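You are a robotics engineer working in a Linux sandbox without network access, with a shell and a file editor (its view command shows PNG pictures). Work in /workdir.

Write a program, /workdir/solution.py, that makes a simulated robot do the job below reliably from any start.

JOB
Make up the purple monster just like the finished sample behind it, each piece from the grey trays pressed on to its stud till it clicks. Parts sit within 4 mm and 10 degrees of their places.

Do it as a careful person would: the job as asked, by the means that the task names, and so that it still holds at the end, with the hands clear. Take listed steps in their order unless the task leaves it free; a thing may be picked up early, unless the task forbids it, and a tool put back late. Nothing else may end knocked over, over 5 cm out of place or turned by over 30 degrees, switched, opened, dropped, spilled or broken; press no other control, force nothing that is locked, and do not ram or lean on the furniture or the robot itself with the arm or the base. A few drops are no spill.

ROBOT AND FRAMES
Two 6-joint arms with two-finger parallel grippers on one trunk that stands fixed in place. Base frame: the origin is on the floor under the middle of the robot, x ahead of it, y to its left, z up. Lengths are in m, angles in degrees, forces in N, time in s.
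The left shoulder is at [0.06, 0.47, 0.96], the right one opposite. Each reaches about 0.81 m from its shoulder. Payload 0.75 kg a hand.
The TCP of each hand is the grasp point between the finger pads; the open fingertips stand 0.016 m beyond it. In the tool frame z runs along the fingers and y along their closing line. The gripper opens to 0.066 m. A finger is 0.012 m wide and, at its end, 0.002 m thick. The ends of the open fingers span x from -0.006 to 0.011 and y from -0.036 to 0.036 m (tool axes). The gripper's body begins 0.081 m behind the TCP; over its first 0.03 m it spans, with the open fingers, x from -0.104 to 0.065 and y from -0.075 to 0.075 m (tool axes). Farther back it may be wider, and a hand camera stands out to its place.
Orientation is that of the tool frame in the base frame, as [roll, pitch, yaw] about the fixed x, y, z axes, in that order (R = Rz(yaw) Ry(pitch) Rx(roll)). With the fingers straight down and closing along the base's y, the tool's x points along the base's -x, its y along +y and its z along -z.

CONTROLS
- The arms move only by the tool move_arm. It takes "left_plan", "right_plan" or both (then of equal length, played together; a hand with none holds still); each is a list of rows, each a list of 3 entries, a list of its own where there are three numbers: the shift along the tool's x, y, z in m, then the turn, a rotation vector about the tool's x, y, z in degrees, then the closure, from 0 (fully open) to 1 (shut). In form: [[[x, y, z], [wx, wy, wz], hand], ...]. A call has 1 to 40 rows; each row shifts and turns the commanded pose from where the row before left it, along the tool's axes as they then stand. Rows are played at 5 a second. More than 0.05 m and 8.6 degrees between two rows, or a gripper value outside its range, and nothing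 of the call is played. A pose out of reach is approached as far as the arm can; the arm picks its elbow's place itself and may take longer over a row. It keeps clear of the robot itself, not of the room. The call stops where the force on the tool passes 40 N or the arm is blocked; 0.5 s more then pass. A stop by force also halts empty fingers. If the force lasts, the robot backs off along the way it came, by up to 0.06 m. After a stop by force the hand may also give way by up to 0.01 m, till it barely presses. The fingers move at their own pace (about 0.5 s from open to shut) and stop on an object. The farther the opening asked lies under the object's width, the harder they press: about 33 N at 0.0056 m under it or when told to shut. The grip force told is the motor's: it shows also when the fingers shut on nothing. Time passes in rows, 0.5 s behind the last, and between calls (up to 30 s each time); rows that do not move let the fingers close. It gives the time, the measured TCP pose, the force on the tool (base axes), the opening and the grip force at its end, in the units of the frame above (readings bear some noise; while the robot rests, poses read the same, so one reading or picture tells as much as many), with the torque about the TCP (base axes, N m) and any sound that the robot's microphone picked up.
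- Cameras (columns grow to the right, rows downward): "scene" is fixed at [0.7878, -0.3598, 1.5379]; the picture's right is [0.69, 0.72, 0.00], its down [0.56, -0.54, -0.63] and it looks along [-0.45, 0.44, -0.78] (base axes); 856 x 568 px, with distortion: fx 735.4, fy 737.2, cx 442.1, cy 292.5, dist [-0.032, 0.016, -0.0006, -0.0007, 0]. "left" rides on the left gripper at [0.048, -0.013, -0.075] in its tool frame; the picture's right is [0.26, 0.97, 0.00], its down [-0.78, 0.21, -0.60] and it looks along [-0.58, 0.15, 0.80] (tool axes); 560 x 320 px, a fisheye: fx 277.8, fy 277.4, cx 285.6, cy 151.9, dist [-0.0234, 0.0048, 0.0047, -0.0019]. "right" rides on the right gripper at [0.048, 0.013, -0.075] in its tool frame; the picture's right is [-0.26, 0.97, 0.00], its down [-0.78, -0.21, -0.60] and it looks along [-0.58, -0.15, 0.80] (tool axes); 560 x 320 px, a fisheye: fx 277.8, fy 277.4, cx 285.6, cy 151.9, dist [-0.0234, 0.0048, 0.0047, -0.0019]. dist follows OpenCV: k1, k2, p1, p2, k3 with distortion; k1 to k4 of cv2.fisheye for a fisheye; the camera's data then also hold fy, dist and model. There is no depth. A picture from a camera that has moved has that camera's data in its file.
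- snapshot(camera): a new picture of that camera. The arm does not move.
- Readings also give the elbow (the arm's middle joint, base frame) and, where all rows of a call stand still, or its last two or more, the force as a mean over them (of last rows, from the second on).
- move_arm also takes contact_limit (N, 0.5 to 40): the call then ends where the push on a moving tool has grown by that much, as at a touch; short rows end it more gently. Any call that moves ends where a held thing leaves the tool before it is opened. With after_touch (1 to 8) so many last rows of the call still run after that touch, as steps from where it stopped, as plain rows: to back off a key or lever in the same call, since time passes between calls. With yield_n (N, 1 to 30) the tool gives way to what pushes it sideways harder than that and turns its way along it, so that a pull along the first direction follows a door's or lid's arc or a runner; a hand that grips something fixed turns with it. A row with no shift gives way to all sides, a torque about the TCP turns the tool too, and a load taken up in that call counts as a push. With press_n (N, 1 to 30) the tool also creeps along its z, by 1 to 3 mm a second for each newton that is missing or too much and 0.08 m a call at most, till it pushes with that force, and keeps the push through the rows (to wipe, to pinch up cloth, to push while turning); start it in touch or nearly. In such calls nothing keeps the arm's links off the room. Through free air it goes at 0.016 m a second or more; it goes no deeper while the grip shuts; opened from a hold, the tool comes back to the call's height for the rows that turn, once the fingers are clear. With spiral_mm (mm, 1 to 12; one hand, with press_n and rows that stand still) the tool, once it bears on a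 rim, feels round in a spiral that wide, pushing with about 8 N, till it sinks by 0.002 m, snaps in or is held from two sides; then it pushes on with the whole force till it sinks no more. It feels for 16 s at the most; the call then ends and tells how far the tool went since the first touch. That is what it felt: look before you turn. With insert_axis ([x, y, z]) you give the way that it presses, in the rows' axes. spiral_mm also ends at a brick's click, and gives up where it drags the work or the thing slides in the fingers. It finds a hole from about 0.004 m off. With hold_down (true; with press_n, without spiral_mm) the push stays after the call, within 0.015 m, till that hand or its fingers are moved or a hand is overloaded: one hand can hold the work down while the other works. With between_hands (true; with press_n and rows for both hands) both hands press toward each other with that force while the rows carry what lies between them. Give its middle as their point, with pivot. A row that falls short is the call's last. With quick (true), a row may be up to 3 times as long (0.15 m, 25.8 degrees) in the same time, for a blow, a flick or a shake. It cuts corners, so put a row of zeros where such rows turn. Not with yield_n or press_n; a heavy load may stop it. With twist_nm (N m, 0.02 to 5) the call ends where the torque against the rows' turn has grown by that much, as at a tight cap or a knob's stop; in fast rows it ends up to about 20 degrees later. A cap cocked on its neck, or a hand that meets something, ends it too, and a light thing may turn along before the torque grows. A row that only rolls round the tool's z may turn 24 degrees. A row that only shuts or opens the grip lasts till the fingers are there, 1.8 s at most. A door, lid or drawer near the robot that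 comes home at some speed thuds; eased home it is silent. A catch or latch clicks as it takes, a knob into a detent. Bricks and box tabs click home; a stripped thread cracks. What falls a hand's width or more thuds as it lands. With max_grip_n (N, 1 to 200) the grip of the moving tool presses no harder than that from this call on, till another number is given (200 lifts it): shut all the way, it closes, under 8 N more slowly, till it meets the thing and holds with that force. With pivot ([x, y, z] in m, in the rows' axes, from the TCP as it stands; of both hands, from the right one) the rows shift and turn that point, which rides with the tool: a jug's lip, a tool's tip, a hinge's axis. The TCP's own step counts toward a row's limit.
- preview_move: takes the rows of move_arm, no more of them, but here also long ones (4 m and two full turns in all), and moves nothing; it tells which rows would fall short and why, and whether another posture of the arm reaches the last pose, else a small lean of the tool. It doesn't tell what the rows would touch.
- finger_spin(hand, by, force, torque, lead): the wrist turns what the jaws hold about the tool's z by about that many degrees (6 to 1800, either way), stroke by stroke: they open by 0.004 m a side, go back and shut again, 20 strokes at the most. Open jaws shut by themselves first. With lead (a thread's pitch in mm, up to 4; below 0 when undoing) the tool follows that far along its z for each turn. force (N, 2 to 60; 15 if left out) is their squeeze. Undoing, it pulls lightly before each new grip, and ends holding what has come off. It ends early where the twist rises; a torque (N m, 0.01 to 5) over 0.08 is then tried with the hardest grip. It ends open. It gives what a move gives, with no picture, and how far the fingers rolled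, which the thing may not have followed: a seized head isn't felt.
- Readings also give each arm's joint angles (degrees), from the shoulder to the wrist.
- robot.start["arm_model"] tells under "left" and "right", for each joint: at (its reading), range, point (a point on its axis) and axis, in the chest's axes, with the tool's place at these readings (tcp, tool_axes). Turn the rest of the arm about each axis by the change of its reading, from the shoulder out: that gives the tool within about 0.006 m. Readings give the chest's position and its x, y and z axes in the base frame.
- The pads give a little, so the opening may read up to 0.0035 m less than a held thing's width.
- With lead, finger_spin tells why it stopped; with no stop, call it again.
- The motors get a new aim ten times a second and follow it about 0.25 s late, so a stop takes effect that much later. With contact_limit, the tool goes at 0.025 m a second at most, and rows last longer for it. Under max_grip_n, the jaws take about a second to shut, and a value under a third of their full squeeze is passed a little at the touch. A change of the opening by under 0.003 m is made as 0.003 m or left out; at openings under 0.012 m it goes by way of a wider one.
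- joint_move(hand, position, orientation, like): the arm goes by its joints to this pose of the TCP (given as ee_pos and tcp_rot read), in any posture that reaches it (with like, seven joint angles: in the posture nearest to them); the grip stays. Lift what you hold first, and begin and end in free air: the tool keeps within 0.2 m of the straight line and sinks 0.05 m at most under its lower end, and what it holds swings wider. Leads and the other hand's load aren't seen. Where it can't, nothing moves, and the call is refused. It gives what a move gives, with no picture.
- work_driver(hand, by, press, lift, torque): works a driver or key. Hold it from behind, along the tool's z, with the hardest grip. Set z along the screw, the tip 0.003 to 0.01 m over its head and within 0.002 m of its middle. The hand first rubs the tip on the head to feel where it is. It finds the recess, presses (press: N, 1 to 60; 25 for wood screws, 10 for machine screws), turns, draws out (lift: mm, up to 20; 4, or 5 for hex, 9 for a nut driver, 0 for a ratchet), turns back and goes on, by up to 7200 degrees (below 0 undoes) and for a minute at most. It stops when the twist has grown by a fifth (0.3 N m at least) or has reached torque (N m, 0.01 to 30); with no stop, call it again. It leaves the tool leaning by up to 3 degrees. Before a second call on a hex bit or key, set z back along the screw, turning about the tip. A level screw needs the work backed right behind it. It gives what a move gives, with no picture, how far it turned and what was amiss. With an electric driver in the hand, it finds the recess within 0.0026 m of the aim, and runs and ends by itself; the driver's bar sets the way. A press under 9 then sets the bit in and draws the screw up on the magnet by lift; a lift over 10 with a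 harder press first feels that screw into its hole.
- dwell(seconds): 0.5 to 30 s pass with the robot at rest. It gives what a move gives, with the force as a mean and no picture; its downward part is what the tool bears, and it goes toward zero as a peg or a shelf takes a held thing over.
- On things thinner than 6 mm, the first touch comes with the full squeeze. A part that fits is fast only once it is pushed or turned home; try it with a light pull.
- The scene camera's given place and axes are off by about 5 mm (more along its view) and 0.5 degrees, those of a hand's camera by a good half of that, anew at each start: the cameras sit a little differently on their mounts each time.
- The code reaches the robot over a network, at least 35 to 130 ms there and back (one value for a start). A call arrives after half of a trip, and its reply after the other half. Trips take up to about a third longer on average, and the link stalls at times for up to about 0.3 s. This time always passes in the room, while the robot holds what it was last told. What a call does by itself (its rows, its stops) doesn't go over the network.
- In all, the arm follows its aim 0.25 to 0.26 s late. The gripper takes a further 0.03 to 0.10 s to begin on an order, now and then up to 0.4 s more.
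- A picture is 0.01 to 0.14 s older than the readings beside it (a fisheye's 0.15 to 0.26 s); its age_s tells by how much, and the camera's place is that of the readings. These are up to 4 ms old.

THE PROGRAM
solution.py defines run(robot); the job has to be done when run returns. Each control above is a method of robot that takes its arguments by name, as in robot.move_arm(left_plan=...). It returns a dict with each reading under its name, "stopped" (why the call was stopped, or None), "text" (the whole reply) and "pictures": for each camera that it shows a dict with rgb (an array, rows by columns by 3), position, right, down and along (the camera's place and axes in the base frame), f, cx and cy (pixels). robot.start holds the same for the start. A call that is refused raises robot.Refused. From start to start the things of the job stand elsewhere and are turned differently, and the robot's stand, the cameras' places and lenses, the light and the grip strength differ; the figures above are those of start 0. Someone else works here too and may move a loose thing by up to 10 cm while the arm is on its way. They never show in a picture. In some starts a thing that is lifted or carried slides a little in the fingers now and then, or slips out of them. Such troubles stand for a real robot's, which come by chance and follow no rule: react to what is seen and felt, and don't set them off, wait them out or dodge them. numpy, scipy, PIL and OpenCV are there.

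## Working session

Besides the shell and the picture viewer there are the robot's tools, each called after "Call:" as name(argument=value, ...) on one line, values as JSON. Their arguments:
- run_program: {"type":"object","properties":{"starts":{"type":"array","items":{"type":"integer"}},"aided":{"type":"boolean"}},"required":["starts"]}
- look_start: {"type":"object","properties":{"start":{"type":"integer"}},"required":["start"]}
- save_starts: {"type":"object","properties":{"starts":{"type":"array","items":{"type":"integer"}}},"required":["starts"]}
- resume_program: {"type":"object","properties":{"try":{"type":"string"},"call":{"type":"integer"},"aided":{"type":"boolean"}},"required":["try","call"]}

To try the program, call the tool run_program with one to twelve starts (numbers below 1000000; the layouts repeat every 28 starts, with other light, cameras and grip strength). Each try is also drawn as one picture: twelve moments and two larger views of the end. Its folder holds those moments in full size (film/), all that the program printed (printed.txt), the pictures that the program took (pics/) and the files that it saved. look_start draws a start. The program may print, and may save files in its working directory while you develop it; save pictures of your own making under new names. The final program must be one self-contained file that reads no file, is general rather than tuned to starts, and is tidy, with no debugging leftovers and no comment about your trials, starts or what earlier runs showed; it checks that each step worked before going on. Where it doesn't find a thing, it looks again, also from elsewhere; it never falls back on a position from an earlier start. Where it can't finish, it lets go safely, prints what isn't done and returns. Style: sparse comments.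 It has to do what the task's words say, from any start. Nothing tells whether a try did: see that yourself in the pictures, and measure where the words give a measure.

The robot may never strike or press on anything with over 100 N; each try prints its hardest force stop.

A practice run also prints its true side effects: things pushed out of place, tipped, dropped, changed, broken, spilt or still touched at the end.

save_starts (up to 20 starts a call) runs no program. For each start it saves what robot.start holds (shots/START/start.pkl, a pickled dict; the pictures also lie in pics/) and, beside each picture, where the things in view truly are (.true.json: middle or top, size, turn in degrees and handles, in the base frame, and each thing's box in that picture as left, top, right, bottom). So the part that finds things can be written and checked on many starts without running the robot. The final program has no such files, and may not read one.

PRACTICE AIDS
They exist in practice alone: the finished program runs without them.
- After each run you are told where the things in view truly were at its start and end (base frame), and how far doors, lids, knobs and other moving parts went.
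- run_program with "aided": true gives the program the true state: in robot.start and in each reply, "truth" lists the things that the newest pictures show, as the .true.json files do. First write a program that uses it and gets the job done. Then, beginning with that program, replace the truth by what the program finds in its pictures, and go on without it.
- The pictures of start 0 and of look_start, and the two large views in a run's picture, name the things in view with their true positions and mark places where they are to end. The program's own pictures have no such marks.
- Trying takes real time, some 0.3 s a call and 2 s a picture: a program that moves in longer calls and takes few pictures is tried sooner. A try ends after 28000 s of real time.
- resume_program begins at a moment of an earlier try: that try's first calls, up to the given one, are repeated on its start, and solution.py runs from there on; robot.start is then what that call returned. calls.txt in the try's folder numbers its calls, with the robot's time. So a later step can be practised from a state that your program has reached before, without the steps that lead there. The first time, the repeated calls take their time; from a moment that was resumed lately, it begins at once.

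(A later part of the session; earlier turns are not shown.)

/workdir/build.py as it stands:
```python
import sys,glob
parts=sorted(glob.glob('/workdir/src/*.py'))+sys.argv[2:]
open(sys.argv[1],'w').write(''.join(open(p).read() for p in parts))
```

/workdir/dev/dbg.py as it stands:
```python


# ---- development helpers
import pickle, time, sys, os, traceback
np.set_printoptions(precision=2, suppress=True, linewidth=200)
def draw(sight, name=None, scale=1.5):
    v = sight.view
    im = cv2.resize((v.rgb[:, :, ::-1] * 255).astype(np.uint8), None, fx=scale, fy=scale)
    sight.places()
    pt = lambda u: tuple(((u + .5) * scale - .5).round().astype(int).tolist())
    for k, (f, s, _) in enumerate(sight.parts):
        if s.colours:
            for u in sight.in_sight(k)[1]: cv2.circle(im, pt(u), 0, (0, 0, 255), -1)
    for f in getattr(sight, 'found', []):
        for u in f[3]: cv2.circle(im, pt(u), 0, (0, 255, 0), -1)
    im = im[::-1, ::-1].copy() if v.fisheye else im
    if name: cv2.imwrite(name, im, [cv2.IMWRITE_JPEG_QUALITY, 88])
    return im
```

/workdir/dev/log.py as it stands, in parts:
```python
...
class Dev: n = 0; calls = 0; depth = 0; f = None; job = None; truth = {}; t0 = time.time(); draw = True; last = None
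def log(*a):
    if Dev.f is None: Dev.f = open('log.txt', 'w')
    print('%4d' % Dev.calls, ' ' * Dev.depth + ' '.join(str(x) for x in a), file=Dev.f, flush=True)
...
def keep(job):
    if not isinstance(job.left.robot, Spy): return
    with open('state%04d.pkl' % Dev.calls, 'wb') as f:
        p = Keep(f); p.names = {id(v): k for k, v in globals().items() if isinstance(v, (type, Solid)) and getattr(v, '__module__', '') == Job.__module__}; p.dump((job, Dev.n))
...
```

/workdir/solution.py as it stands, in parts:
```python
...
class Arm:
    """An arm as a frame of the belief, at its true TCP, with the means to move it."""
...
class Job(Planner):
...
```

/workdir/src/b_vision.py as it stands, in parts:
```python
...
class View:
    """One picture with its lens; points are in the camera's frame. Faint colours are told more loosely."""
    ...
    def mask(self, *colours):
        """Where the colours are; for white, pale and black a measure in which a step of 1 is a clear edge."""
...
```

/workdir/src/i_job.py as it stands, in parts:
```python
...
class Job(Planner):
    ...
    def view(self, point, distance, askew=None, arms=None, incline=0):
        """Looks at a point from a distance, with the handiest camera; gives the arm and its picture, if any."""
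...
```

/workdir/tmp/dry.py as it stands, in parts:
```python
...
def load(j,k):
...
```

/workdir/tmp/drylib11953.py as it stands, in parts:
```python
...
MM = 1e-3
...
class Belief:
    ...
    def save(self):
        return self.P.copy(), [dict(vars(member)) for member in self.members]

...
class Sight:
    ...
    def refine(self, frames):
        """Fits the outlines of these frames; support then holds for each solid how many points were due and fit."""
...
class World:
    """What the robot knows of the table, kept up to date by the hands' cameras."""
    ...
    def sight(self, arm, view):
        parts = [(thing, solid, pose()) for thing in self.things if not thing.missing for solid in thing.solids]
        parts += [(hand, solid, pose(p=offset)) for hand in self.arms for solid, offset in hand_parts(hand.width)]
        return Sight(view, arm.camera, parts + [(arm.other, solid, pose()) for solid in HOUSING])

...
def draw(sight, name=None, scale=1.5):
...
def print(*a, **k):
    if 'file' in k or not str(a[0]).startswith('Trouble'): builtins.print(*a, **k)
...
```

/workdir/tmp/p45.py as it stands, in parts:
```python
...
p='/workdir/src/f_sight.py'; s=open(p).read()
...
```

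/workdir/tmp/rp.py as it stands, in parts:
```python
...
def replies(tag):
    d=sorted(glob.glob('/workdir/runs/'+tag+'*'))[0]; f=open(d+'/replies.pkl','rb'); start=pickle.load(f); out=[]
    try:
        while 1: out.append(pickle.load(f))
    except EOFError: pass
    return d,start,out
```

View /workdir/runs/052_start141/film.png

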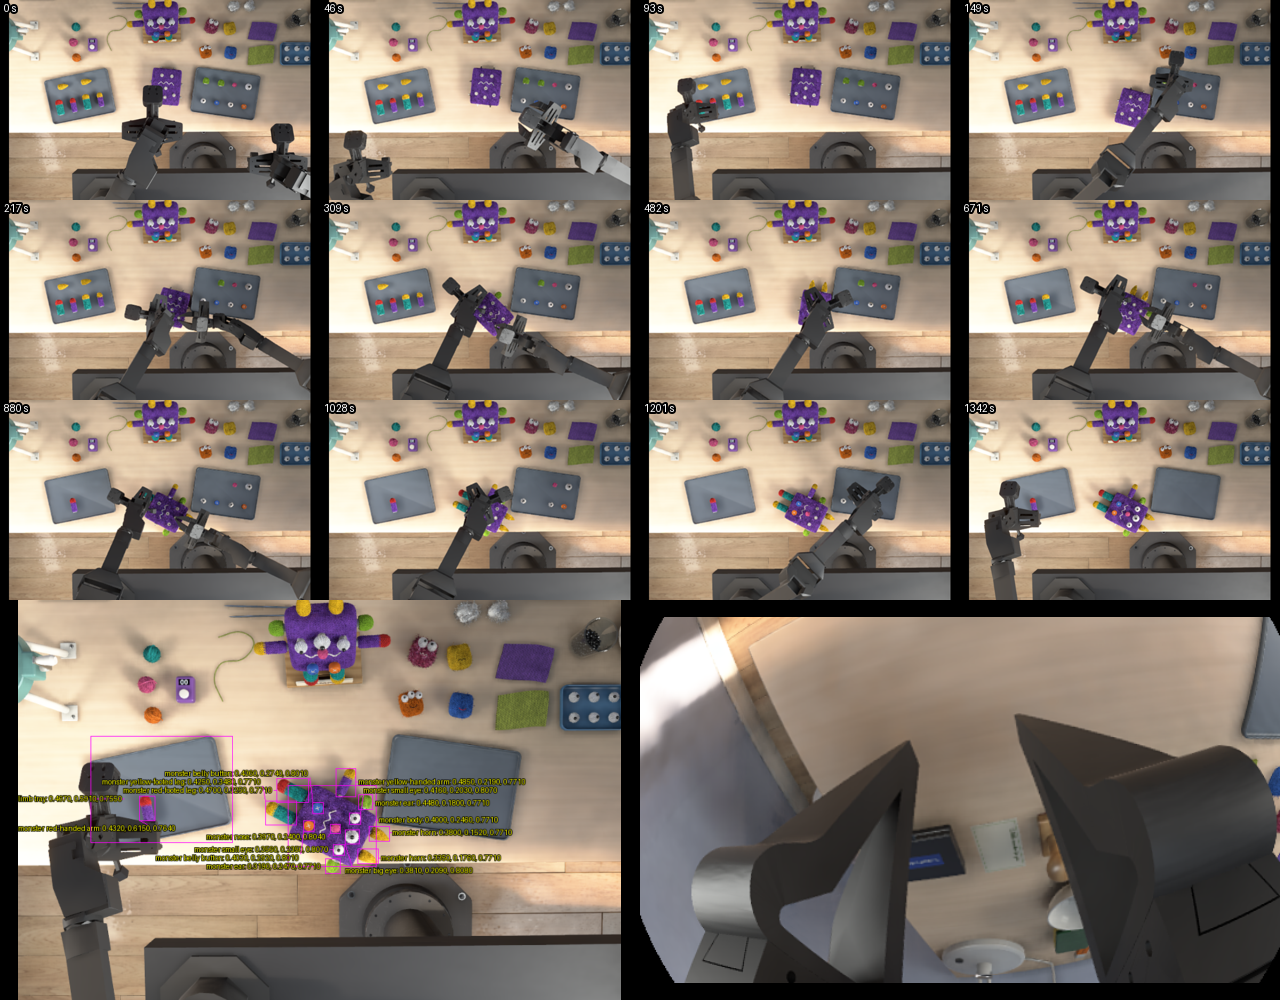

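View /workdir/runs/052_start145/film.png

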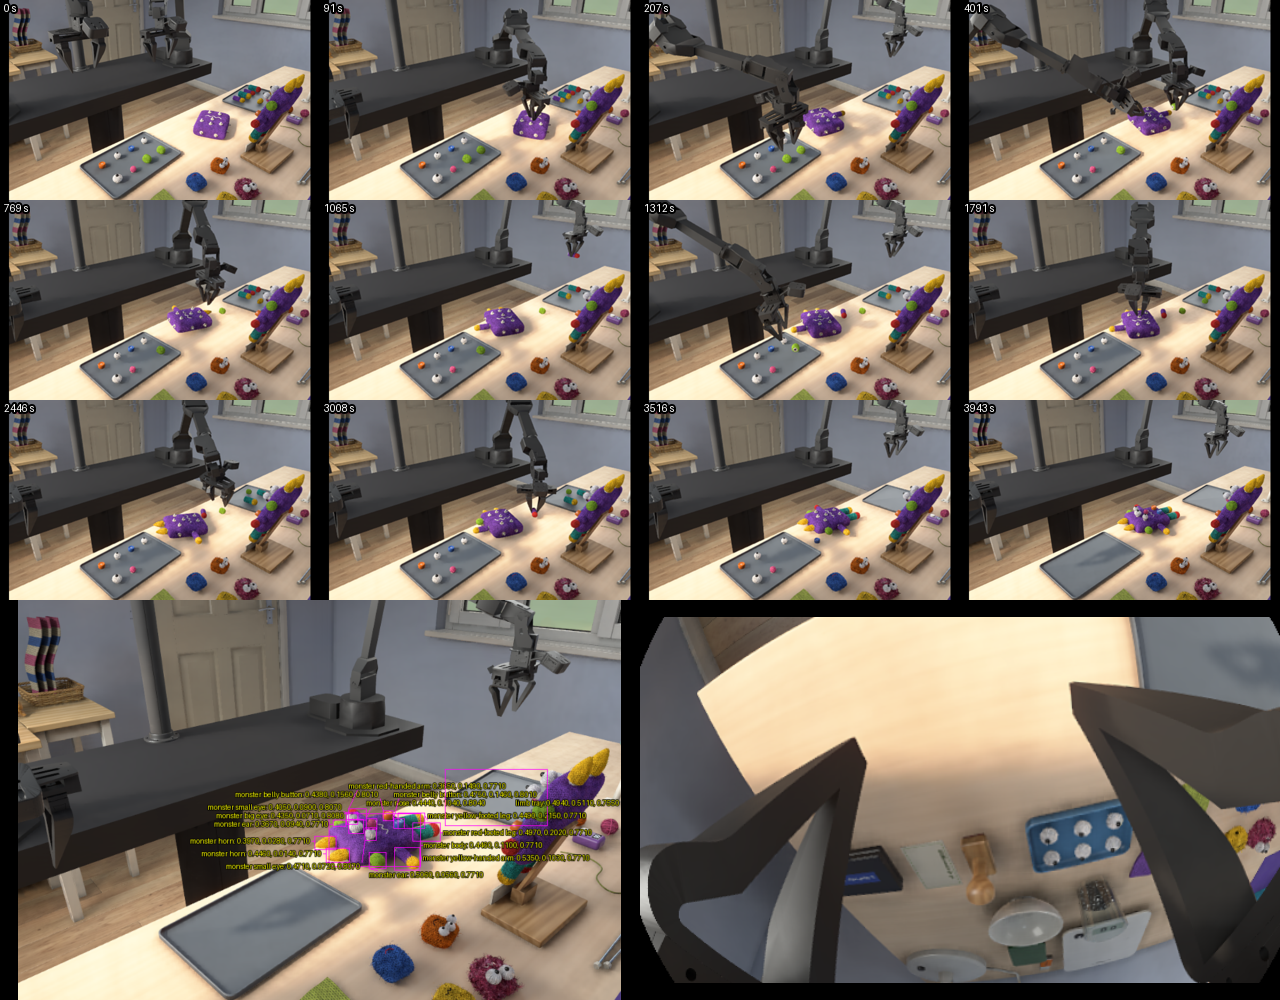

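```bash
cd /workdir && cat > dev/short.py <<'EOF'


class Enough(BaseException): pass
_attempt = Job.attempt
def attempt(self, step, *a):
    if self.left.time > 560 or getattr(Dev, 'bad', 0) >= 4: keep(self); raise SystemExit
    r = _attempt(self, step, *a); Dev.bad = getattr(Dev, 'bad', 0) + (not r); return r
Job.attempt = attempt
Job.finish = lambda s: None
_play = Arm.play
def play(self, aims, opening=None, still=0):
    r = _play(self, aims, opening, still)
    if opening == 0: log('shut w', self.width, 'F', np.array(self.reply[self.side + '_contact_force']), self.reply[self.side + '_grasp_force'])
    return r
Arm.play = play
_run2 = run
def run(robot):
    try: _run2(robot)
    except SystemExit: pass
EOF
python build.py solution.py dev/dbg.py dev/log.py dev/short.py && cat tmp/dry.py | head -70
```

```text
import sys,os,pickle
os.environ['OMP_NUM_THREADS']=os.environ['OPENBLAS_NUM_THREADS']='1'
src=''.join(open(p).read() for p in sorted(__import__('glob').glob('/workdir/src/*.py'))+['/workdir/dev/dbg.py','/workdir/dev/log.py'])
open('/workdir/tmp/drylib%d.py'%os.getpid(),'w').write(src); exec(compile(src,'/workdir/tmp/drylib%d.py'%os.getpid(),'exec'))
class Fake:
    def __init__(s,k): s.start=pickle.load(open(f'/workdir/shots/{k}/start.pkl','rb'))
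def follow(s,path,opening=None):
    s.q=s.aim=path[-1]; s.parked=False; Dev.calls+=1
    if opening is not None: s.width=opening
def play(s,aims,opening=None,still=0):
    Dev.calls+=1
    if opening==0:
        p=min([p for p in Dev.job.pieces if not p.fixed],key=lambda p:norm(p.middle-s.world[:3,3])); s.width=p.width-.0013 if norm(p.middle-s.world[:3,3])<.03 else .005
    elif opening is not None: s.width=opening
def arrive(s,T,*a,**k): s.q=s.aim=s.reach(T); Dev.calls+=2; return 0
Arm.follow=follow; Arm.play=play; Arm.arrive=arrive; Arm.creep=lambda s,a:None; Arm.jump=lambda s,q:setattr(s,'in_step',True); World.look=lambda s,arm,*n:None; Job.study=lambda s,p:None
def push(s,arm,piece,*a): log('push at',show(arm.world),np.degrees(arm.q).round(),'' if piece.cross is None else 'CROSS %.0f'%(wrap(4*(heading(piece.world[:3,0])-heading(s.body.world[:3,0])))/4/DEG)); arm.clicked=True; return True
Job.push=push
_lg=Job.let_go; rng=np.random.default_rng(0)
def let_go(s,arm):
    t=arm.load; _lg(s,arm)
    if t is s.body: t.T=t.T@pose(turn(EZ*rng.normal()*2.5*DEG),np.r_[rng.normal(size=2)*.002,0])
Job.let_go=let_go
def load(j,k):
    T=pickle.load(open(f'/workdir/tmp/lay{k}.pkl','rb')); get=lambda n:[t for t in T if n in t['name'] and t['centre'][2]<.79]
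    def flat(t,c,yaw): t.found_at(pose(turn(EZ*yaw*DEG),[c[0],c[1],TABLE_Z]))
    b=get('monster body')[0]; flat(j.body,b['centre'],b['yaw']); s=[t for t in T if 'finished' in t['name']]
    flat(j.sample,*((s[0]['centre'],s[0]['yaw']+90) if s else (np.array(b['centre'])+[.15,0,0],0)))
    used=set()
    for p in j.pieces:
        c=[t for t in get(p.name if p.kind in CUFFS else 'monster belly button' if p.kind=='button' else 'monster '+p.kind) if tuple(np.round(t['centre'],2)) not in used][0]; used.add(tuple(np.round(c['centre'],2)))
        R=turn(EZ*c['yaw']*DEG)@turn(-EX*c['tilt']*DEG); 
        if p.kind=='horn' and R[1,2]>-.5: R=turn(EZ*(c['yaw']+180)*DEG)@turn(EY*90*DEG)
        p.found_at(p.resting(R,np.r_[c['centre'][:2],TRAY_Z]))
    leg=get('leg')[0]; yaw=leg['yaw']; c=np.mean([t['centre'] for t in get('-footed')+get('-handed')],0)+level((yaw+90)*DEG)*.03; flat(j.trays[0],c,yaw)
    ft=get('face tray'); flat(j.trays[1],*((ft[0]['centre'],ft[0]['yaw']) if ft else (np.mean([p.middle for p in j.pieces if p.on_top or p.kind=='ear'],0),get('monster nose')[0]['yaw'])))
    j.fence()
    for p in j.pieces: p.cross=CROSS if p.kind=="button" else None
if __name__=='__main__':
  for k in map(int,sys.argv[1:]):
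    Dev.f=open(f'/workdir/tmp/dry{k}.txt','w'); Dev.calls=0; t0=time.time(); j=Job(Fake(k)); load(j,k); j.survey=lambda:None; j.inspect=lambda:[]
    import io,contextlib,collections; out=io.StringIO()
    try:
        with contextlib.redirect_stdout(out): j.work()
    except Exception: traceback.print_exc()
    Dev.f.flush(); L=open(f'/workdir/tmp/dry{k}.txt').read()
    print(k,'left over',[p.name for p in j.pieces if not p.fixed],'drags',L.count('handle'),'relays',L.count('set_down'),'right',L.count('press_on right'),'%.0fs'%(time.time()-t0),dict(collections.Counter(l.split(None,1)[1].strip()[:60] for l in L.splitlines() if 'TROUBLE' in l or 'Traceback' in l)),flush=True)
import atexit; atexit.register(os.remove,"/workdir/tmp/drylib%d.py"%os.getpid())
```

Call:
run_program(starts=[141,145], aided=true)

```text
start 141: the program ran to its end; ended at 100 s after 40 calls; force stops 0; side effects: none; picture: runs/053_start141/film.png
truly, at the start (base frame, m): monster body middle [0.502, 0.247, 0.771], turned 84.0 degrees; monster big eye middle [0.5, -0.081, 0.766], turned -99.0 degrees; monster nose middle [0.508, -0.026, 0.762], turned -99.0 degrees; monster small eye middle [0.446, 0.099, 0.765], turned -99.0 degrees; monster belly button middle [0.438, 0.045, 0.76], turned -99.0 degrees; monster horn middle [0.507, 0.655, 0.765], turned 97.0 degrees; monster ear middle [0.525, 0.087, 0.766], turned -99.0 degrees; monster yellow-handed arm middle [0.453, 0.507, 0.764], turned -79.0 degrees; monster red-footed leg middle [0.423, 0.67, 0.767], turned -79.0 degrees; monster small eye middle [0.43, -0.009, 0.765], turned -99.0 degrees; monster belly button middle [0.422, -0.064, 0.76], turned -99.0 degrees; monster horn middle [0.526, 0.562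, 0.765], turned 97.0 degrees; monster ear middle [0.516, 0.028, 0.766], turned -99.0 degrees; monster red-handed arm middle [0.432, 0.615, 0.764], turned -79.0 degrees; monster yellow-footed leg middle [0.445, 0.562, 0.767], turned -79.0 degrees; face tray middle [0.473, 0.009, 0.755], turned -99.0 degrees
truly, at the end (base frame, m): monster body middle [0.502, 0.247, 0.771], turned 84.0 degrees; monster big eye middle [0.5, -0.081, 0.766], turned -99.0 degrees; monster nose middle [0.508, -0.026, 0.762], turned -99.0 degrees; monster small eye middle [0.446, 0.099, 0.765], turned -99.0 degrees; monster belly button middle [0.438, 0.045, 0.76], turned -99.0 degrees; monster horn middle [0.507, 0.655, 0.765], turned 97.0 degrees; monster ear middle [0.525, 0.087, 0.766], turned -99.0 degrees; monster yellow-handed arm middle [0.453, 0.507, 0.764], turned -79.0 degrees; monster red-footed leg middle [0.423, 0.67, 0.767], turned -79.0 degrees; monster small eye middle [0.43, -0.009, 0.765], turned -99.0 degrees; monster belly button middle [0.422, -0.064, 0.76], turned -99.0 degrees; monster horn middle [0.526, 0.562, 0.765], turned 97.0 degrees; monster ear middle [0.516, 0.028, 0.766], turned -99.0 degrees; monster red-handed arm middle [0.432, 0.615, 0.764], turned -79.0 degrees; monster yellow-footed leg middle [0.445, 0.562, 0.767], turned -79.0 degrees; limb tray middle [0.467, 0.591, 0.755], turned -79.0 degrees

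start 145: the program ran to its end; ended at 379 s after 175 calls; force stops 0; side effects: monster left arm is still touched; picture: runs/053_start145/film.png
truly, at the start (base frame, m): monster body middle [0.533, 0.153, 0.771], turned -152.0 degrees; monster big eye middle [0.533, -0.256, 0.766], turned -86.0 degrees; monster nose middle [0.529, -0.201, 0.762], turned -86.0 degrees; monster small eye middle [0.44, -0.092, 0.765], turned -86.0 degrees; monster belly button middle [0.445, -0.147, 0.76], turned -86.0 degrees; monster horn middle [0.541, 0.57, 0.765], turned 91.0 degrees; monster ear middle [0.52, -0.086, 0.766], turned -86.0 degrees; monster yellow-handed arm middle [0.472, 0.429, 0.764], turned -85.0 degrees; monster red-footed leg middle [0.459, 0.593, 0.767], turned -85.0 degrees; monster small eye middle [0.449, -0.202, 0.765], turned -86.0 degrees; monster belly button middle [0.453, -0.257, 0.76], turned -86.0 degrees; monster horn middle [0.55, 0.476, 0.765], turned 91.0 degrees; monster ear middle [0.525, -0.146, 0.766], turned -86.0 degrees; monster red-handed arm middle [0.462, 0.538, 0.764], turned -85.0 degrees; monster yellow-footed leg middle [0.469, 0.484, 0.767], turned -85.0 degrees; face tray middle [0.487, -0.174, 0.755], turned -86.0 degrees
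truly, at the end (base frame, m): monster body middle [0.445, 0.047, 0.771], turned -105.0 degrees; monster big eye middle [0.533, -0.256, 0.766], turned -86.0 degrees; monster nose middle [0.529, -0.201, 0.762], turned -86.0 degrees; monster small eye middle [0.44, -0.092, 0.765], turned -86.0 degrees; monster belly button middle [0.445, -0.147, 0.76], turned -86.0 degrees; monster horn middle [0.541, 0.57, 0.765], turned 82.0 degrees; monster ear middle [0.52, -0.086, 0.766], turned -86.0 degrees; monster yellow-handed arm middle [0.457, 0.153, 0.866], turned -15.0 degrees; monster red-footed leg middle [0.459, 0.593, 0.767], turned -85.0 degrees; monster small eye middle [0.449, -0.202, 0.765], turned -86.0 degrees; monster belly button middle [0.453, -0.257, 0.76], turned -86.0 degrees; monster horn middle [0.55, 0.476, 0.765], turned 82.0 degrees; monster ear middle [0.525, -0.146, 0.766], turned -86.0 degrees; monster red-handed arm middle [0.462, 0.538, 0.764], turned -85.0 degrees; monster yellow-footed leg middle [0.469, 0.484, 0.767], turned -85.0 degrees; face tray middle [0.487, -0.174, 0.755], turned -86.0 degrees
```

```bash
cd /workdir && cp old/solution_044.py /dev/null; python build.py solution.py; tail -n 22 runs/053_start141/log.txt | cut -c1-200; echo; grep -v 'weak\|locate\|found' runs/053_start145/log.txt | sed -n '20,140p' | cut -c1-170
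```

```text
  28 advance red-handed arm True
  30  look 11 left <406 607 878 h6 t0> tool 0.8 0.1 body 0.1 0.0 0.2s
  30  present red-handed arm
  30   station [red-handed arm second ear]
  30    station [red-handed arm]
  30     TROUBLE there is no room to work on the body
  30 recover
  32 advance red-handed arm True
  34  look 12 left <405 607 878 h6 t0> tool 0.3 0.1 body 0.2 0.0 0.2s
  34  present red-handed arm
  34   station [red-handed arm second ear]
  34    station [red-handed arm]
  34     TROUBLE there is no room to work on the body
  34 recover
  36 advance red-handed arm True
  38  look 13 left <407 607 879 h7 t0> tool 0.2 0.1 body 0.1 0.0 0.2s
  38  present red-handed arm
  38   station [red-handed arm second ear]
  38    station [red-handed arm]
  38     TROUBLE there is no room to work on the body
  38 recover
  40 END real 68 cpu 16

  29   station [yellow-handed arm first ear]
  29    -> <450 90 750 h-105 t0> 2.2s
  29   handle [<539 155 750 h-152 t0> <530 148 750 h-148 t0> <521 142 750 h-143 t0> <512 135 750 h-138 t0>] [0.    0.006 0.045]
  29    -> [<3 8 63 h40 t0> 11] 0.1s
  29   take_hold left body  0.025 [0.003 0.008]
  31      LOST ['body']
  31    look 13 left <541 145 858 h-112 t1> tool 0.0 0.0 body 0.0 0.0 0.7s
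  31    TROUBLE the body is not where it was
  31 recover
  33 advance yellow-handed arm True
  33  find body
  35   look 14 left <458 144 1020 h-4 t0> tool 0.3 0.1 body 77.2 -2.1 0.9s
  37  look 15 left <460 431 875 h-5 t0> tool 0.9 0.1 body 0.0 -0.0 0.2s
  37  present yellow-handed arm
  37   station [yellow-handed arm first ear]
  37    -> <460 80 750 h-105 t0> 2.1s
  37   handle [<604 137 750 h-155 t0> <594 139 750 h-155 t0> <584 141 750 h-155 t0> <575 143 750 h-155 t0>] [0.    0.006 0.045]
  37    -> [<0 5 65 h100 t24> 28] 0.0s
  37   take_hold left body  0.025 [0.003 0.008]
  39    look 16 left <611 137 859 h-55 t25> tool 1.6 0.1 body 0.3 -0.1 0.2s
  41    look 17 left <614 136 842 h-55 t24> tool 0.3 0.0 body 0.3 -0.0 0.2s
  46    arrive [ 1.19  0.53 -0.13] 4
  47    shut w 0.0047 F [-8.1  4.8  0.4] 29.5
  52   look 18 left <455 83 862 h-4 t24> tool 1.0 0.3 body 2.7 -12.3 0.2s
  52   station [yellow-handed arm first ear]
  52  route yellow-handed arm
  52   -> [left [0.0942 0 0 0] True] 0.0s
  52  pick left yellow-handed arm [0.0942 0 0 0]
  52   take_hold left yellow-handed arm  0.0412 [0.017 0.023]
  54    look 19 left <476 432 828 h5 t0> tool 0.6 0.2 body 0.1 0.0 0.2s
  56    look 20 left <477 432 797 h6 t0> tool 0.5 0.0 body 0.0 0.0 0.2s
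  59    arrive [ 0.02  0.91 -0.46] 2
  60    shut w 0.0191 F [-0.6  0.3  1.3] 29.0
  62   look 21 left <472 433 811 h6 t0> tool 0.2 0.0 body 0.1 0.0 held [ 0.25  0.24 -0.23] 3.6 misfit [-34.26 154.03 243.14] 0.2s
  62   in hand [24.96  0.24  6.62] [-1.   -0.01  0.01] w 0.0191
  62  press_on left yellow-handed arm
  64   look 22 left <494 184 833 h63 t1> tool 0.1 0.0 body 0.0 -0.0 held [ 0.1  -0.05 -0.4 ] 0.4 misfit [-56.34   0.61  19.22] 0.1s
  64   hold_down yellow-handed arm [<486 166 777 h63 t1> <494 184 833 h63 t1>]
  66    look 23 right <403 69 855 h56 t46> tool 2.8 0.9 body 0.2 0.1 0.2s
  68    look 24 right <409 74 841 h57 t45> tool 0.5 0.2 body 0.6 0.0 0.2s
  72    arrive [-0.95 -0.11  0.65] 3
  73    shut w 0.0104 F [-3.5 -5.8  3.1] 28.8
  74    TROUBLE the fingers missed the body
  74 recover
  78 advance yellow-handed arm True
  78  set_down left yellow-handed arm
  81   look 25 left <507 209 806 h0 t2> tool 0.1 0.1 body 1.8 -2.0 held [-0.05 -0.04 -0.  ] 1.4 misfit [-28.73  24.82  60.21] 0.2s
  84   arrive [0.93 0.19 1.45] 2
  88   look 26 left <507 210 814 h0 t1> tool 0.8 0.1 body 0.4 0.1 0.1s
  90  look 27 left <489 208 869 h0 t0> tool 0.1 0.1 body 0.1 0.2 0.2s
  90  present yellow-handed arm
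  90   station [yellow-handed arm first ear]
  90    -> <470 60 750 h-105 t0> 2.0s
  90   handle [<461 84 750 h-119 t0> <464 76 750 h-114 t0> <467 68 750 h-110 t0> <470 60 750 h-105 t0>] [0.    0.006 0.045]
  90    -> [<3 4 63 h-20 t0> 4] 0.1s
  90   take_hold left body  0.025 [0.003 0.008]
  92    look 28 left <463 81 849 h-138 t0> tool 0.4 0.1 body 0.5 0.0 0.2s
  94    look 29 left <464 79 837 h-139 t0> tool 0.2 0.2 body 0.2 0.0 0.2s
  97    arrive [ 0.29  0.64 -0.99] 2
  98    shut w 0.005 F [-2.4  3.   2.1] 29.6
 103   look 30 left <471 59 855 h-125 t1> tool 0.2 0.3 body 0.4 -0.1 0.2s
 103   station [yellow-handed arm first ear]
 103  route yellow-handed arm
 103   -> [left [0.00817 0 0 0] True] 0.0s
 103  pick left yellow-handed arm [0.00817 0 0 0]
 103   take_hold left yellow-handed arm  0.0412 [0.017 0.023]
 105    look 31 left <509 209 824 h0 t0> tool 0.5 0.1 body 0.6 -0.1 0.1s
 107    look 32 left <508 209 794 h0 t0> tool 0.5 0.0 body 0.2 0.1 0.1s
 110    arrive [-0.55 -0.29 -0.3 ] 2
 111    shut w 0.0191 F [-1.4  1.3  3.4] 29.2
 113   look 33 left <508 210 808 h0 t0> tool 0.1 0.1 body 0.0 0.1 held [ 0.23 -0.12  0.28] 0.9 misfit [-29.64   8.41  88.42] 0.1s
 113   in hand [25.21 -0.12  8.14] [-1.  0.  0.] w 0.0191
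 113  press_on left yellow-handed arm
 115   look 34 left <480 167 831 h75 t0> tool 0.1 0.0 body 0.1 -0.1 held [ 0.15  0.01 -0.23] 0.6 misfit [-52.11   0.31  20.49] 0.1s
 115   hold_down yellow-handed arm [<475 147 779 h75 t0> <480 167 831 h75 t0>]
 117    look 35 right <417 36 851 h75 t45> tool 0.8 0.4 body 0.6 0.4 0.2s
 119    look 36 right <419 40 839 h76 t45> tool 0.4 0.2 body 0.2 0.1 0.2s
 121    arrive [0.36 0.64 0.52] 1
 122    shut w 0.0104 F [-2.3 -3.8  1.9] 29.4
 123    TROUBLE the fingers missed the body
 123 recover
 127 advance yellow-handed arm True
 127  set_down left yellow-handed arm
 130   look 37 left <479 196 808 h-45 t2> tool 0.0 0.0 body 2.5 -0.9 held [-0.2   0.02 -0.11] 1.2 misfit [-29.38  29.31  84.02] 0.2s
 133   arrive [ 1.69 -1.03  1.18] 2
 137   look 38 left <479 197 814 h-45 t1> tool 0.3 0.1 body 0.1 -0.0 0.2s
 139  look 39 left <459 195 870 h-4 t0> tool 0.2 0.0 body 0.9 -0.3 0.2s
 139  present yellow-handed arm
 139   station [yellow-handed arm first ear]
 139    -> <450 50 750 h-105 t0> 2.0s
 139   handle [<467 63 750 h-106 t0> <459 56 750 h-105 t0> <450 50 750 h-105 t0>] [0.    0.006 0.045]
 139    -> [<3 4 63 h-20 t0> 3] 0.1s
 139   take_hold left body  0.025 [0.003 0.008]
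 141      LOST ['first small eye']
 141    look 40 left <471 59 853 h-126 t0> tool 0.4 0.1 body 0.6 -0.2 0.3s
 143    look 41 left <471 59 837 h-126 t0> tool 0.2 0.1 body 0.1 -0.0 0.2s
 146    arrive [-0.16  0.12 -1.15] 2
 147    shut w 0.005 F [ 1.3 -1.3  2.7] 28.9
 152   look 42 left <452 45 861 h-126 t1> tool 0.3 0.2 body 0.6 0.1 0.3s
 152   station [yellow-handed arm first ear]
 152  route yellow-handed arm
 152   -> [left [-0.796 0 0 0] True] 0.0s
 152  pick left yellow-handed arm [-0.796 0 0 0]
 152   take_hold left yellow-handed arm  0.0412 [0.017 0.023]
 154    look 43 left <481 195 828 h-46 t0> tool 0.4 0.1 body 0.3 -0.1 0.2s
 156    look 44 left <480 196 796 h-46 t0> tool 0.1 0.0 body 0.1 -0.0 0.2s
 158    arrive [0.09 0.02 0.89] 1
 159    shut w 0.0191 F [ 4.  -0.3  5.4] 29.4
 161   look 45 left <478 197 811 h-46 t0> tool 0.1 0.0 body 0.1 0.0 held [-0.21 -0.09  0.61] 0.3 misfit [-30.91  15.19 104.5 ] 0.2s
 161   in hand [25.09 -0.09  9.68] [-1.  0.  0.] w 0.0191
 161  press_on left yellow-handed arm
 163   look 46 left <460 155 834 h74 t0> tool 0.1 0.0 body 0.2 -0.0 held [ 0.27 -0.04 -0.26] 0.6 misfit [-53.49   0.34  20.14] 0.2s
 163   hold_down yellow-handed arm [<455 135 780 h74 t0> <460 155 834 h74 t0>]
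 165    look 47 right <395 23 850 h76 t45> tool 0.5 0.2 body 0.6 0.3 0.3s
 167    look 48 right <399 28 838 h77 t45> tool 0.2 0.1 body 0.2 0.1 0.3s
 169    arrive [0.49 0.53 0.86] 1
 170    shut w 0.0104 F [-2.  -3.2  3.8] 29.2
 171    TROUBLE the fingers missed the body
 171 recover
 175 END real 284 cpu 35
```

```bash
cd /workdir && ls runs/053_start141/*.pkl && cat tmp/st.py | head -30; cat tmp/dry5.py | head -40; nproc
```

```text
runs/053_start141/replies.pkl
runs/053_start141/state0026.pkl
runs/053_start141/state0028.pkl
runs/053_start141/state0032.pkl
runs/053_start141/state0036.pkl
runs/053_start141/state0040.pkl
import sys,os,pickle
os.environ['OMP_NUM_THREADS']=os.environ['OPENBLAS_NUM_THREADS']='1'
src=''.join(open(p).read() for p in sorted(__import__('glob').glob('/workdir/src/*.py'))+['/workdir/dev/dbg.py','/workdir/dev/log.py'])
open('/workdir/tmp/stlib.py','w').write(src); exec(compile(src,'/workdir/tmp/stlib.py','exec'))
Dev.f=sys.stdout
def state(run,n): return fetch('/workdir/runs/%s/state%04d.pkl'%(run,n),None)
# each side piece put on last
from dry import *
import io,contextlib,collections
for k in map(int,sys.argv[1:]):
    res=[]; t0=time.time()
    for name in ('red-handed arm','yellow-handed arm','first ear','second horn','red-footed leg'):
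        Dev.f=open(f'/workdir/tmp/dryL{k}.txt','w'); Dev.calls=0; j=Job(Fake(k)); load(j,k); j.survey=lambda:None; j.inspect=lambda:[]
        p=[p for p in j.pieces if p.name==name][0]; S=[q for q in j.sides() if q is not p]
        with contextlib.redirect_stdout(io.StringIO()):
            j.put_on(S); j.put_on([p])
        Dev.f.flush(); L=open(f'/workdir/tmp/dryL{k}.txt').read()
        if not p.fixed: res.append((name,dict(collections.Counter(l.split(None,1)[1].strip()[8:50] for l in L.splitlines() if 'TROUBLE' in l or 'Traceback' in l))))
    print(k,res,'%.0fs'%(time.time()-t0),flush=True)
2
```

View /workdir/runs/053_start145/v048.jpg

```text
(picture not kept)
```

```bash
cd /workdir && ls shots | wc -l && cat > tmp/mount.py <<'EOF'
from st import *
import glob
class Fake:
    def __init__(s,st): s.start=st
def share(w,arm,view):
    s=w.sight(arm,view); sv=w.belief.save(); s.refine([arm]); d=np.sum(list(s.support.values())+[(0,0)],0); return d[1]/max(d[0],1)
starts=[(p.split('/')[-2],pickle.load(open(p,'rb'))) for p in sorted(glob.glob('/workdir/shots/*/start.pkl'))]
starts.append(('145',pickle.load(open('/workdir/runs/053_start145/replies.pkl','rb'))))
if __name__=='__main__':
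  res=[]
  for n,st in starts[int(sys.argv[1])::2]:
    for k in (0,1):
        w=World(Fake(st)); arm=w.arms[k]; T0=arm.camera.T.copy(); view=View(st['pictures'][arm.side],arm.casts[0],set())
        sh=[share(w,arm,view) for _ in range(4)]
        d=(arm.camera.T-T0)[:3,3]/MM; res.append((sh[-1],n,arm.side,sh[0],d))
  res.sort(key=first_item)
  for r in res[:14]: print('%.2f %s %s %.2f'%r[:4],r[4])
  print(np.percentile([r[0] for r in res],[5,25,50,75]), np.std([r[4] for r in res],0), np.abs([r[4] for r in res]).max(0))
EOF
cd tmp && (python mount.py 0 > m0.txt 2>&1 & python mount.py 1 > m1.txt 2>&1; wait; cat m0.txt m1.txt)
```

```text
148
0.00 1041 right 0.00 [0. 0. 0.]
0.00 145 right 0.00 [0. 0. 0.]
0.16 1009 left 0.15 [-11.36  -2.8    3.52]
0.33 1073 left 0.42 [ 4.79  3.94 -3.59]
0.38 1033 right 0.25 [ 2.33 -0.33  1.06]
0.42 1025 right 0.41 [ 2.91 -0.08 -2.26]
0.50 1009 right 0.50 [ 1.33  0.4  -2.9 ]
0.55 1025 left 0.55 [-5.84 -0.87 -2.93]
0.56 1037 right 0.42 [ 2.53  4.4  -1.69]
0.57 1095 right 0.59 [ 3.08 -0.24 -3.95]
0.58 1051 right 0.54 [-4.3  -0.06  6.58]
0.58 1075 left 0.24 [ 1.62 -3.89 -2.58]
0.58 1091 left 0.58 [ 0.08 -3.14 -4.61]
0.58 25 left 0.43 [ 2.78  4.02 -8.94]
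[0.55 0.73 0.84 0.94] [2.52 1.91 3.37] [11.36  4.72 10.52]
0.14 1109 right 0.15 [-1.29 -0.11 -5.37]
0.49 1020 right 0.50 [ 2.35  0.58 -2.11]
0.53 9 left 0.54 [-0.27  1.05  0.94]
0.55 1084 left 0.57 [-4.06  0.12 -3.82]
0.56 1090 left 0.54 [-1.23  2.2  -2.88]
0.58 1076 left 0.58 [-2.18  2.26  4.27]
0.58 1048 left 0.69 [ 4.29  0.62 -4.54]
0.62 19 right 0.62 [-1.85 -0.51  3.62]
0.62 26 left 0.62 [-1.34  0.32 -3.15]
0.63 9 right 0.64 [ 1.41 -0.21 -1.42]
0.63 1036 left 0.63 [ 1.12  1.53 -0.81]
0.67 1084 right 0.55 [-2.35 -5.3   2.81]
0.67 1117 left 0.67 [-4.18 -0.4   0.64]
0.68 17 left 0.67 [-0.95  0.6   1.69]
[0.62 0.76 0.86 0.94] [2.41 1.78 2.9 ] [6.64 5.3  7.14]
```

```bash
cd /workdir/tmp && cat > mount2.py <<'EOF'
from mount import *
S=dict(starts); ims=[]
for n,k in (('145',1),('1041',1),('1009',0),('1109',1),('1073',0),('1033',1)):
    st=S[n]; w=World(Fake(st)); arm=w.arms[k]; view=View(st['pictures'][arm.side],arm.casts[0],set())
    for _ in range(3): share(w,arm,view)
    s=w.sight(arm,view); im=draw(s,None,1.0)
    m=(view.mask('dark')[::-1,::-1]*255).astype(np.uint8)
    cv2.putText(im,n,(10,20),0,.6,(0,255,0),2); ims.append(np.hstack([im,cv2.cvtColor(m,cv2.COLOR_GRAY2BGR)]))
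cv2.imwrite('z.png',cv2.resize(np.vstack([np.hstack(ims[i:i+2]) for i in (0,2,4)]),None,fx=.8,fy=.8,interpolation=cv2.INTER_AREA))
EOF
python mount2.py; cd ..; python - <<'EOF'
import cv2,numpy as np,glob
f=['runs/053_start145/v%03d.jpg'%n for n in range(1,13)]
import os
ims=[cv2.resize(cv2.imread(p),None,fx=.5,fy=.5,interpolation=cv2.INTER_AREA) for p in f if os.path.exists(p)]
print(len(ims))
EOF
grep 'look .* right' runs/053_start145/log.txt | head
```

```text
10
  20  look 8 right <451 49 955 h50 t31> tool 10.9 1.9 body 11.9 -1.1 0.2s
  22  look 9 right <495 55 891 h69 t41> tool 13.6 0.6 body 5.6 0.6 0.2s
  24  look 10 right <394 -156 1091 h5 t0> tool 0.0 0.0 body 0.0 -0.0 0.7s
  26  look 11 right <412 -160 1020 h5 t0> tool 1.0 0.6 body 0.3 0.1 0.6s
  66    look 23 right <403 69 855 h56 t46> tool 2.8 0.9 body 0.2 0.1 0.2s
  68    look 24 right <409 74 841 h57 t45> tool 0.5 0.2 body 0.6 0.0 0.2s
 117    look 35 right <417 36 851 h75 t45> tool 0.8 0.4 body 0.6 0.4 0.2s
 119    look 36 right <419 40 839 h76 t45> tool 0.4 0.2 body 0.2 0.1 0.2s
 165    look 47 right <395 23 850 h76 t45> tool 0.5 0.2 body 0.6 0.3 0.3s
 167    look 48 right <399 28 838 h77 t45> tool 0.2 0.1 body 0.2 0.1 0.3s
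```

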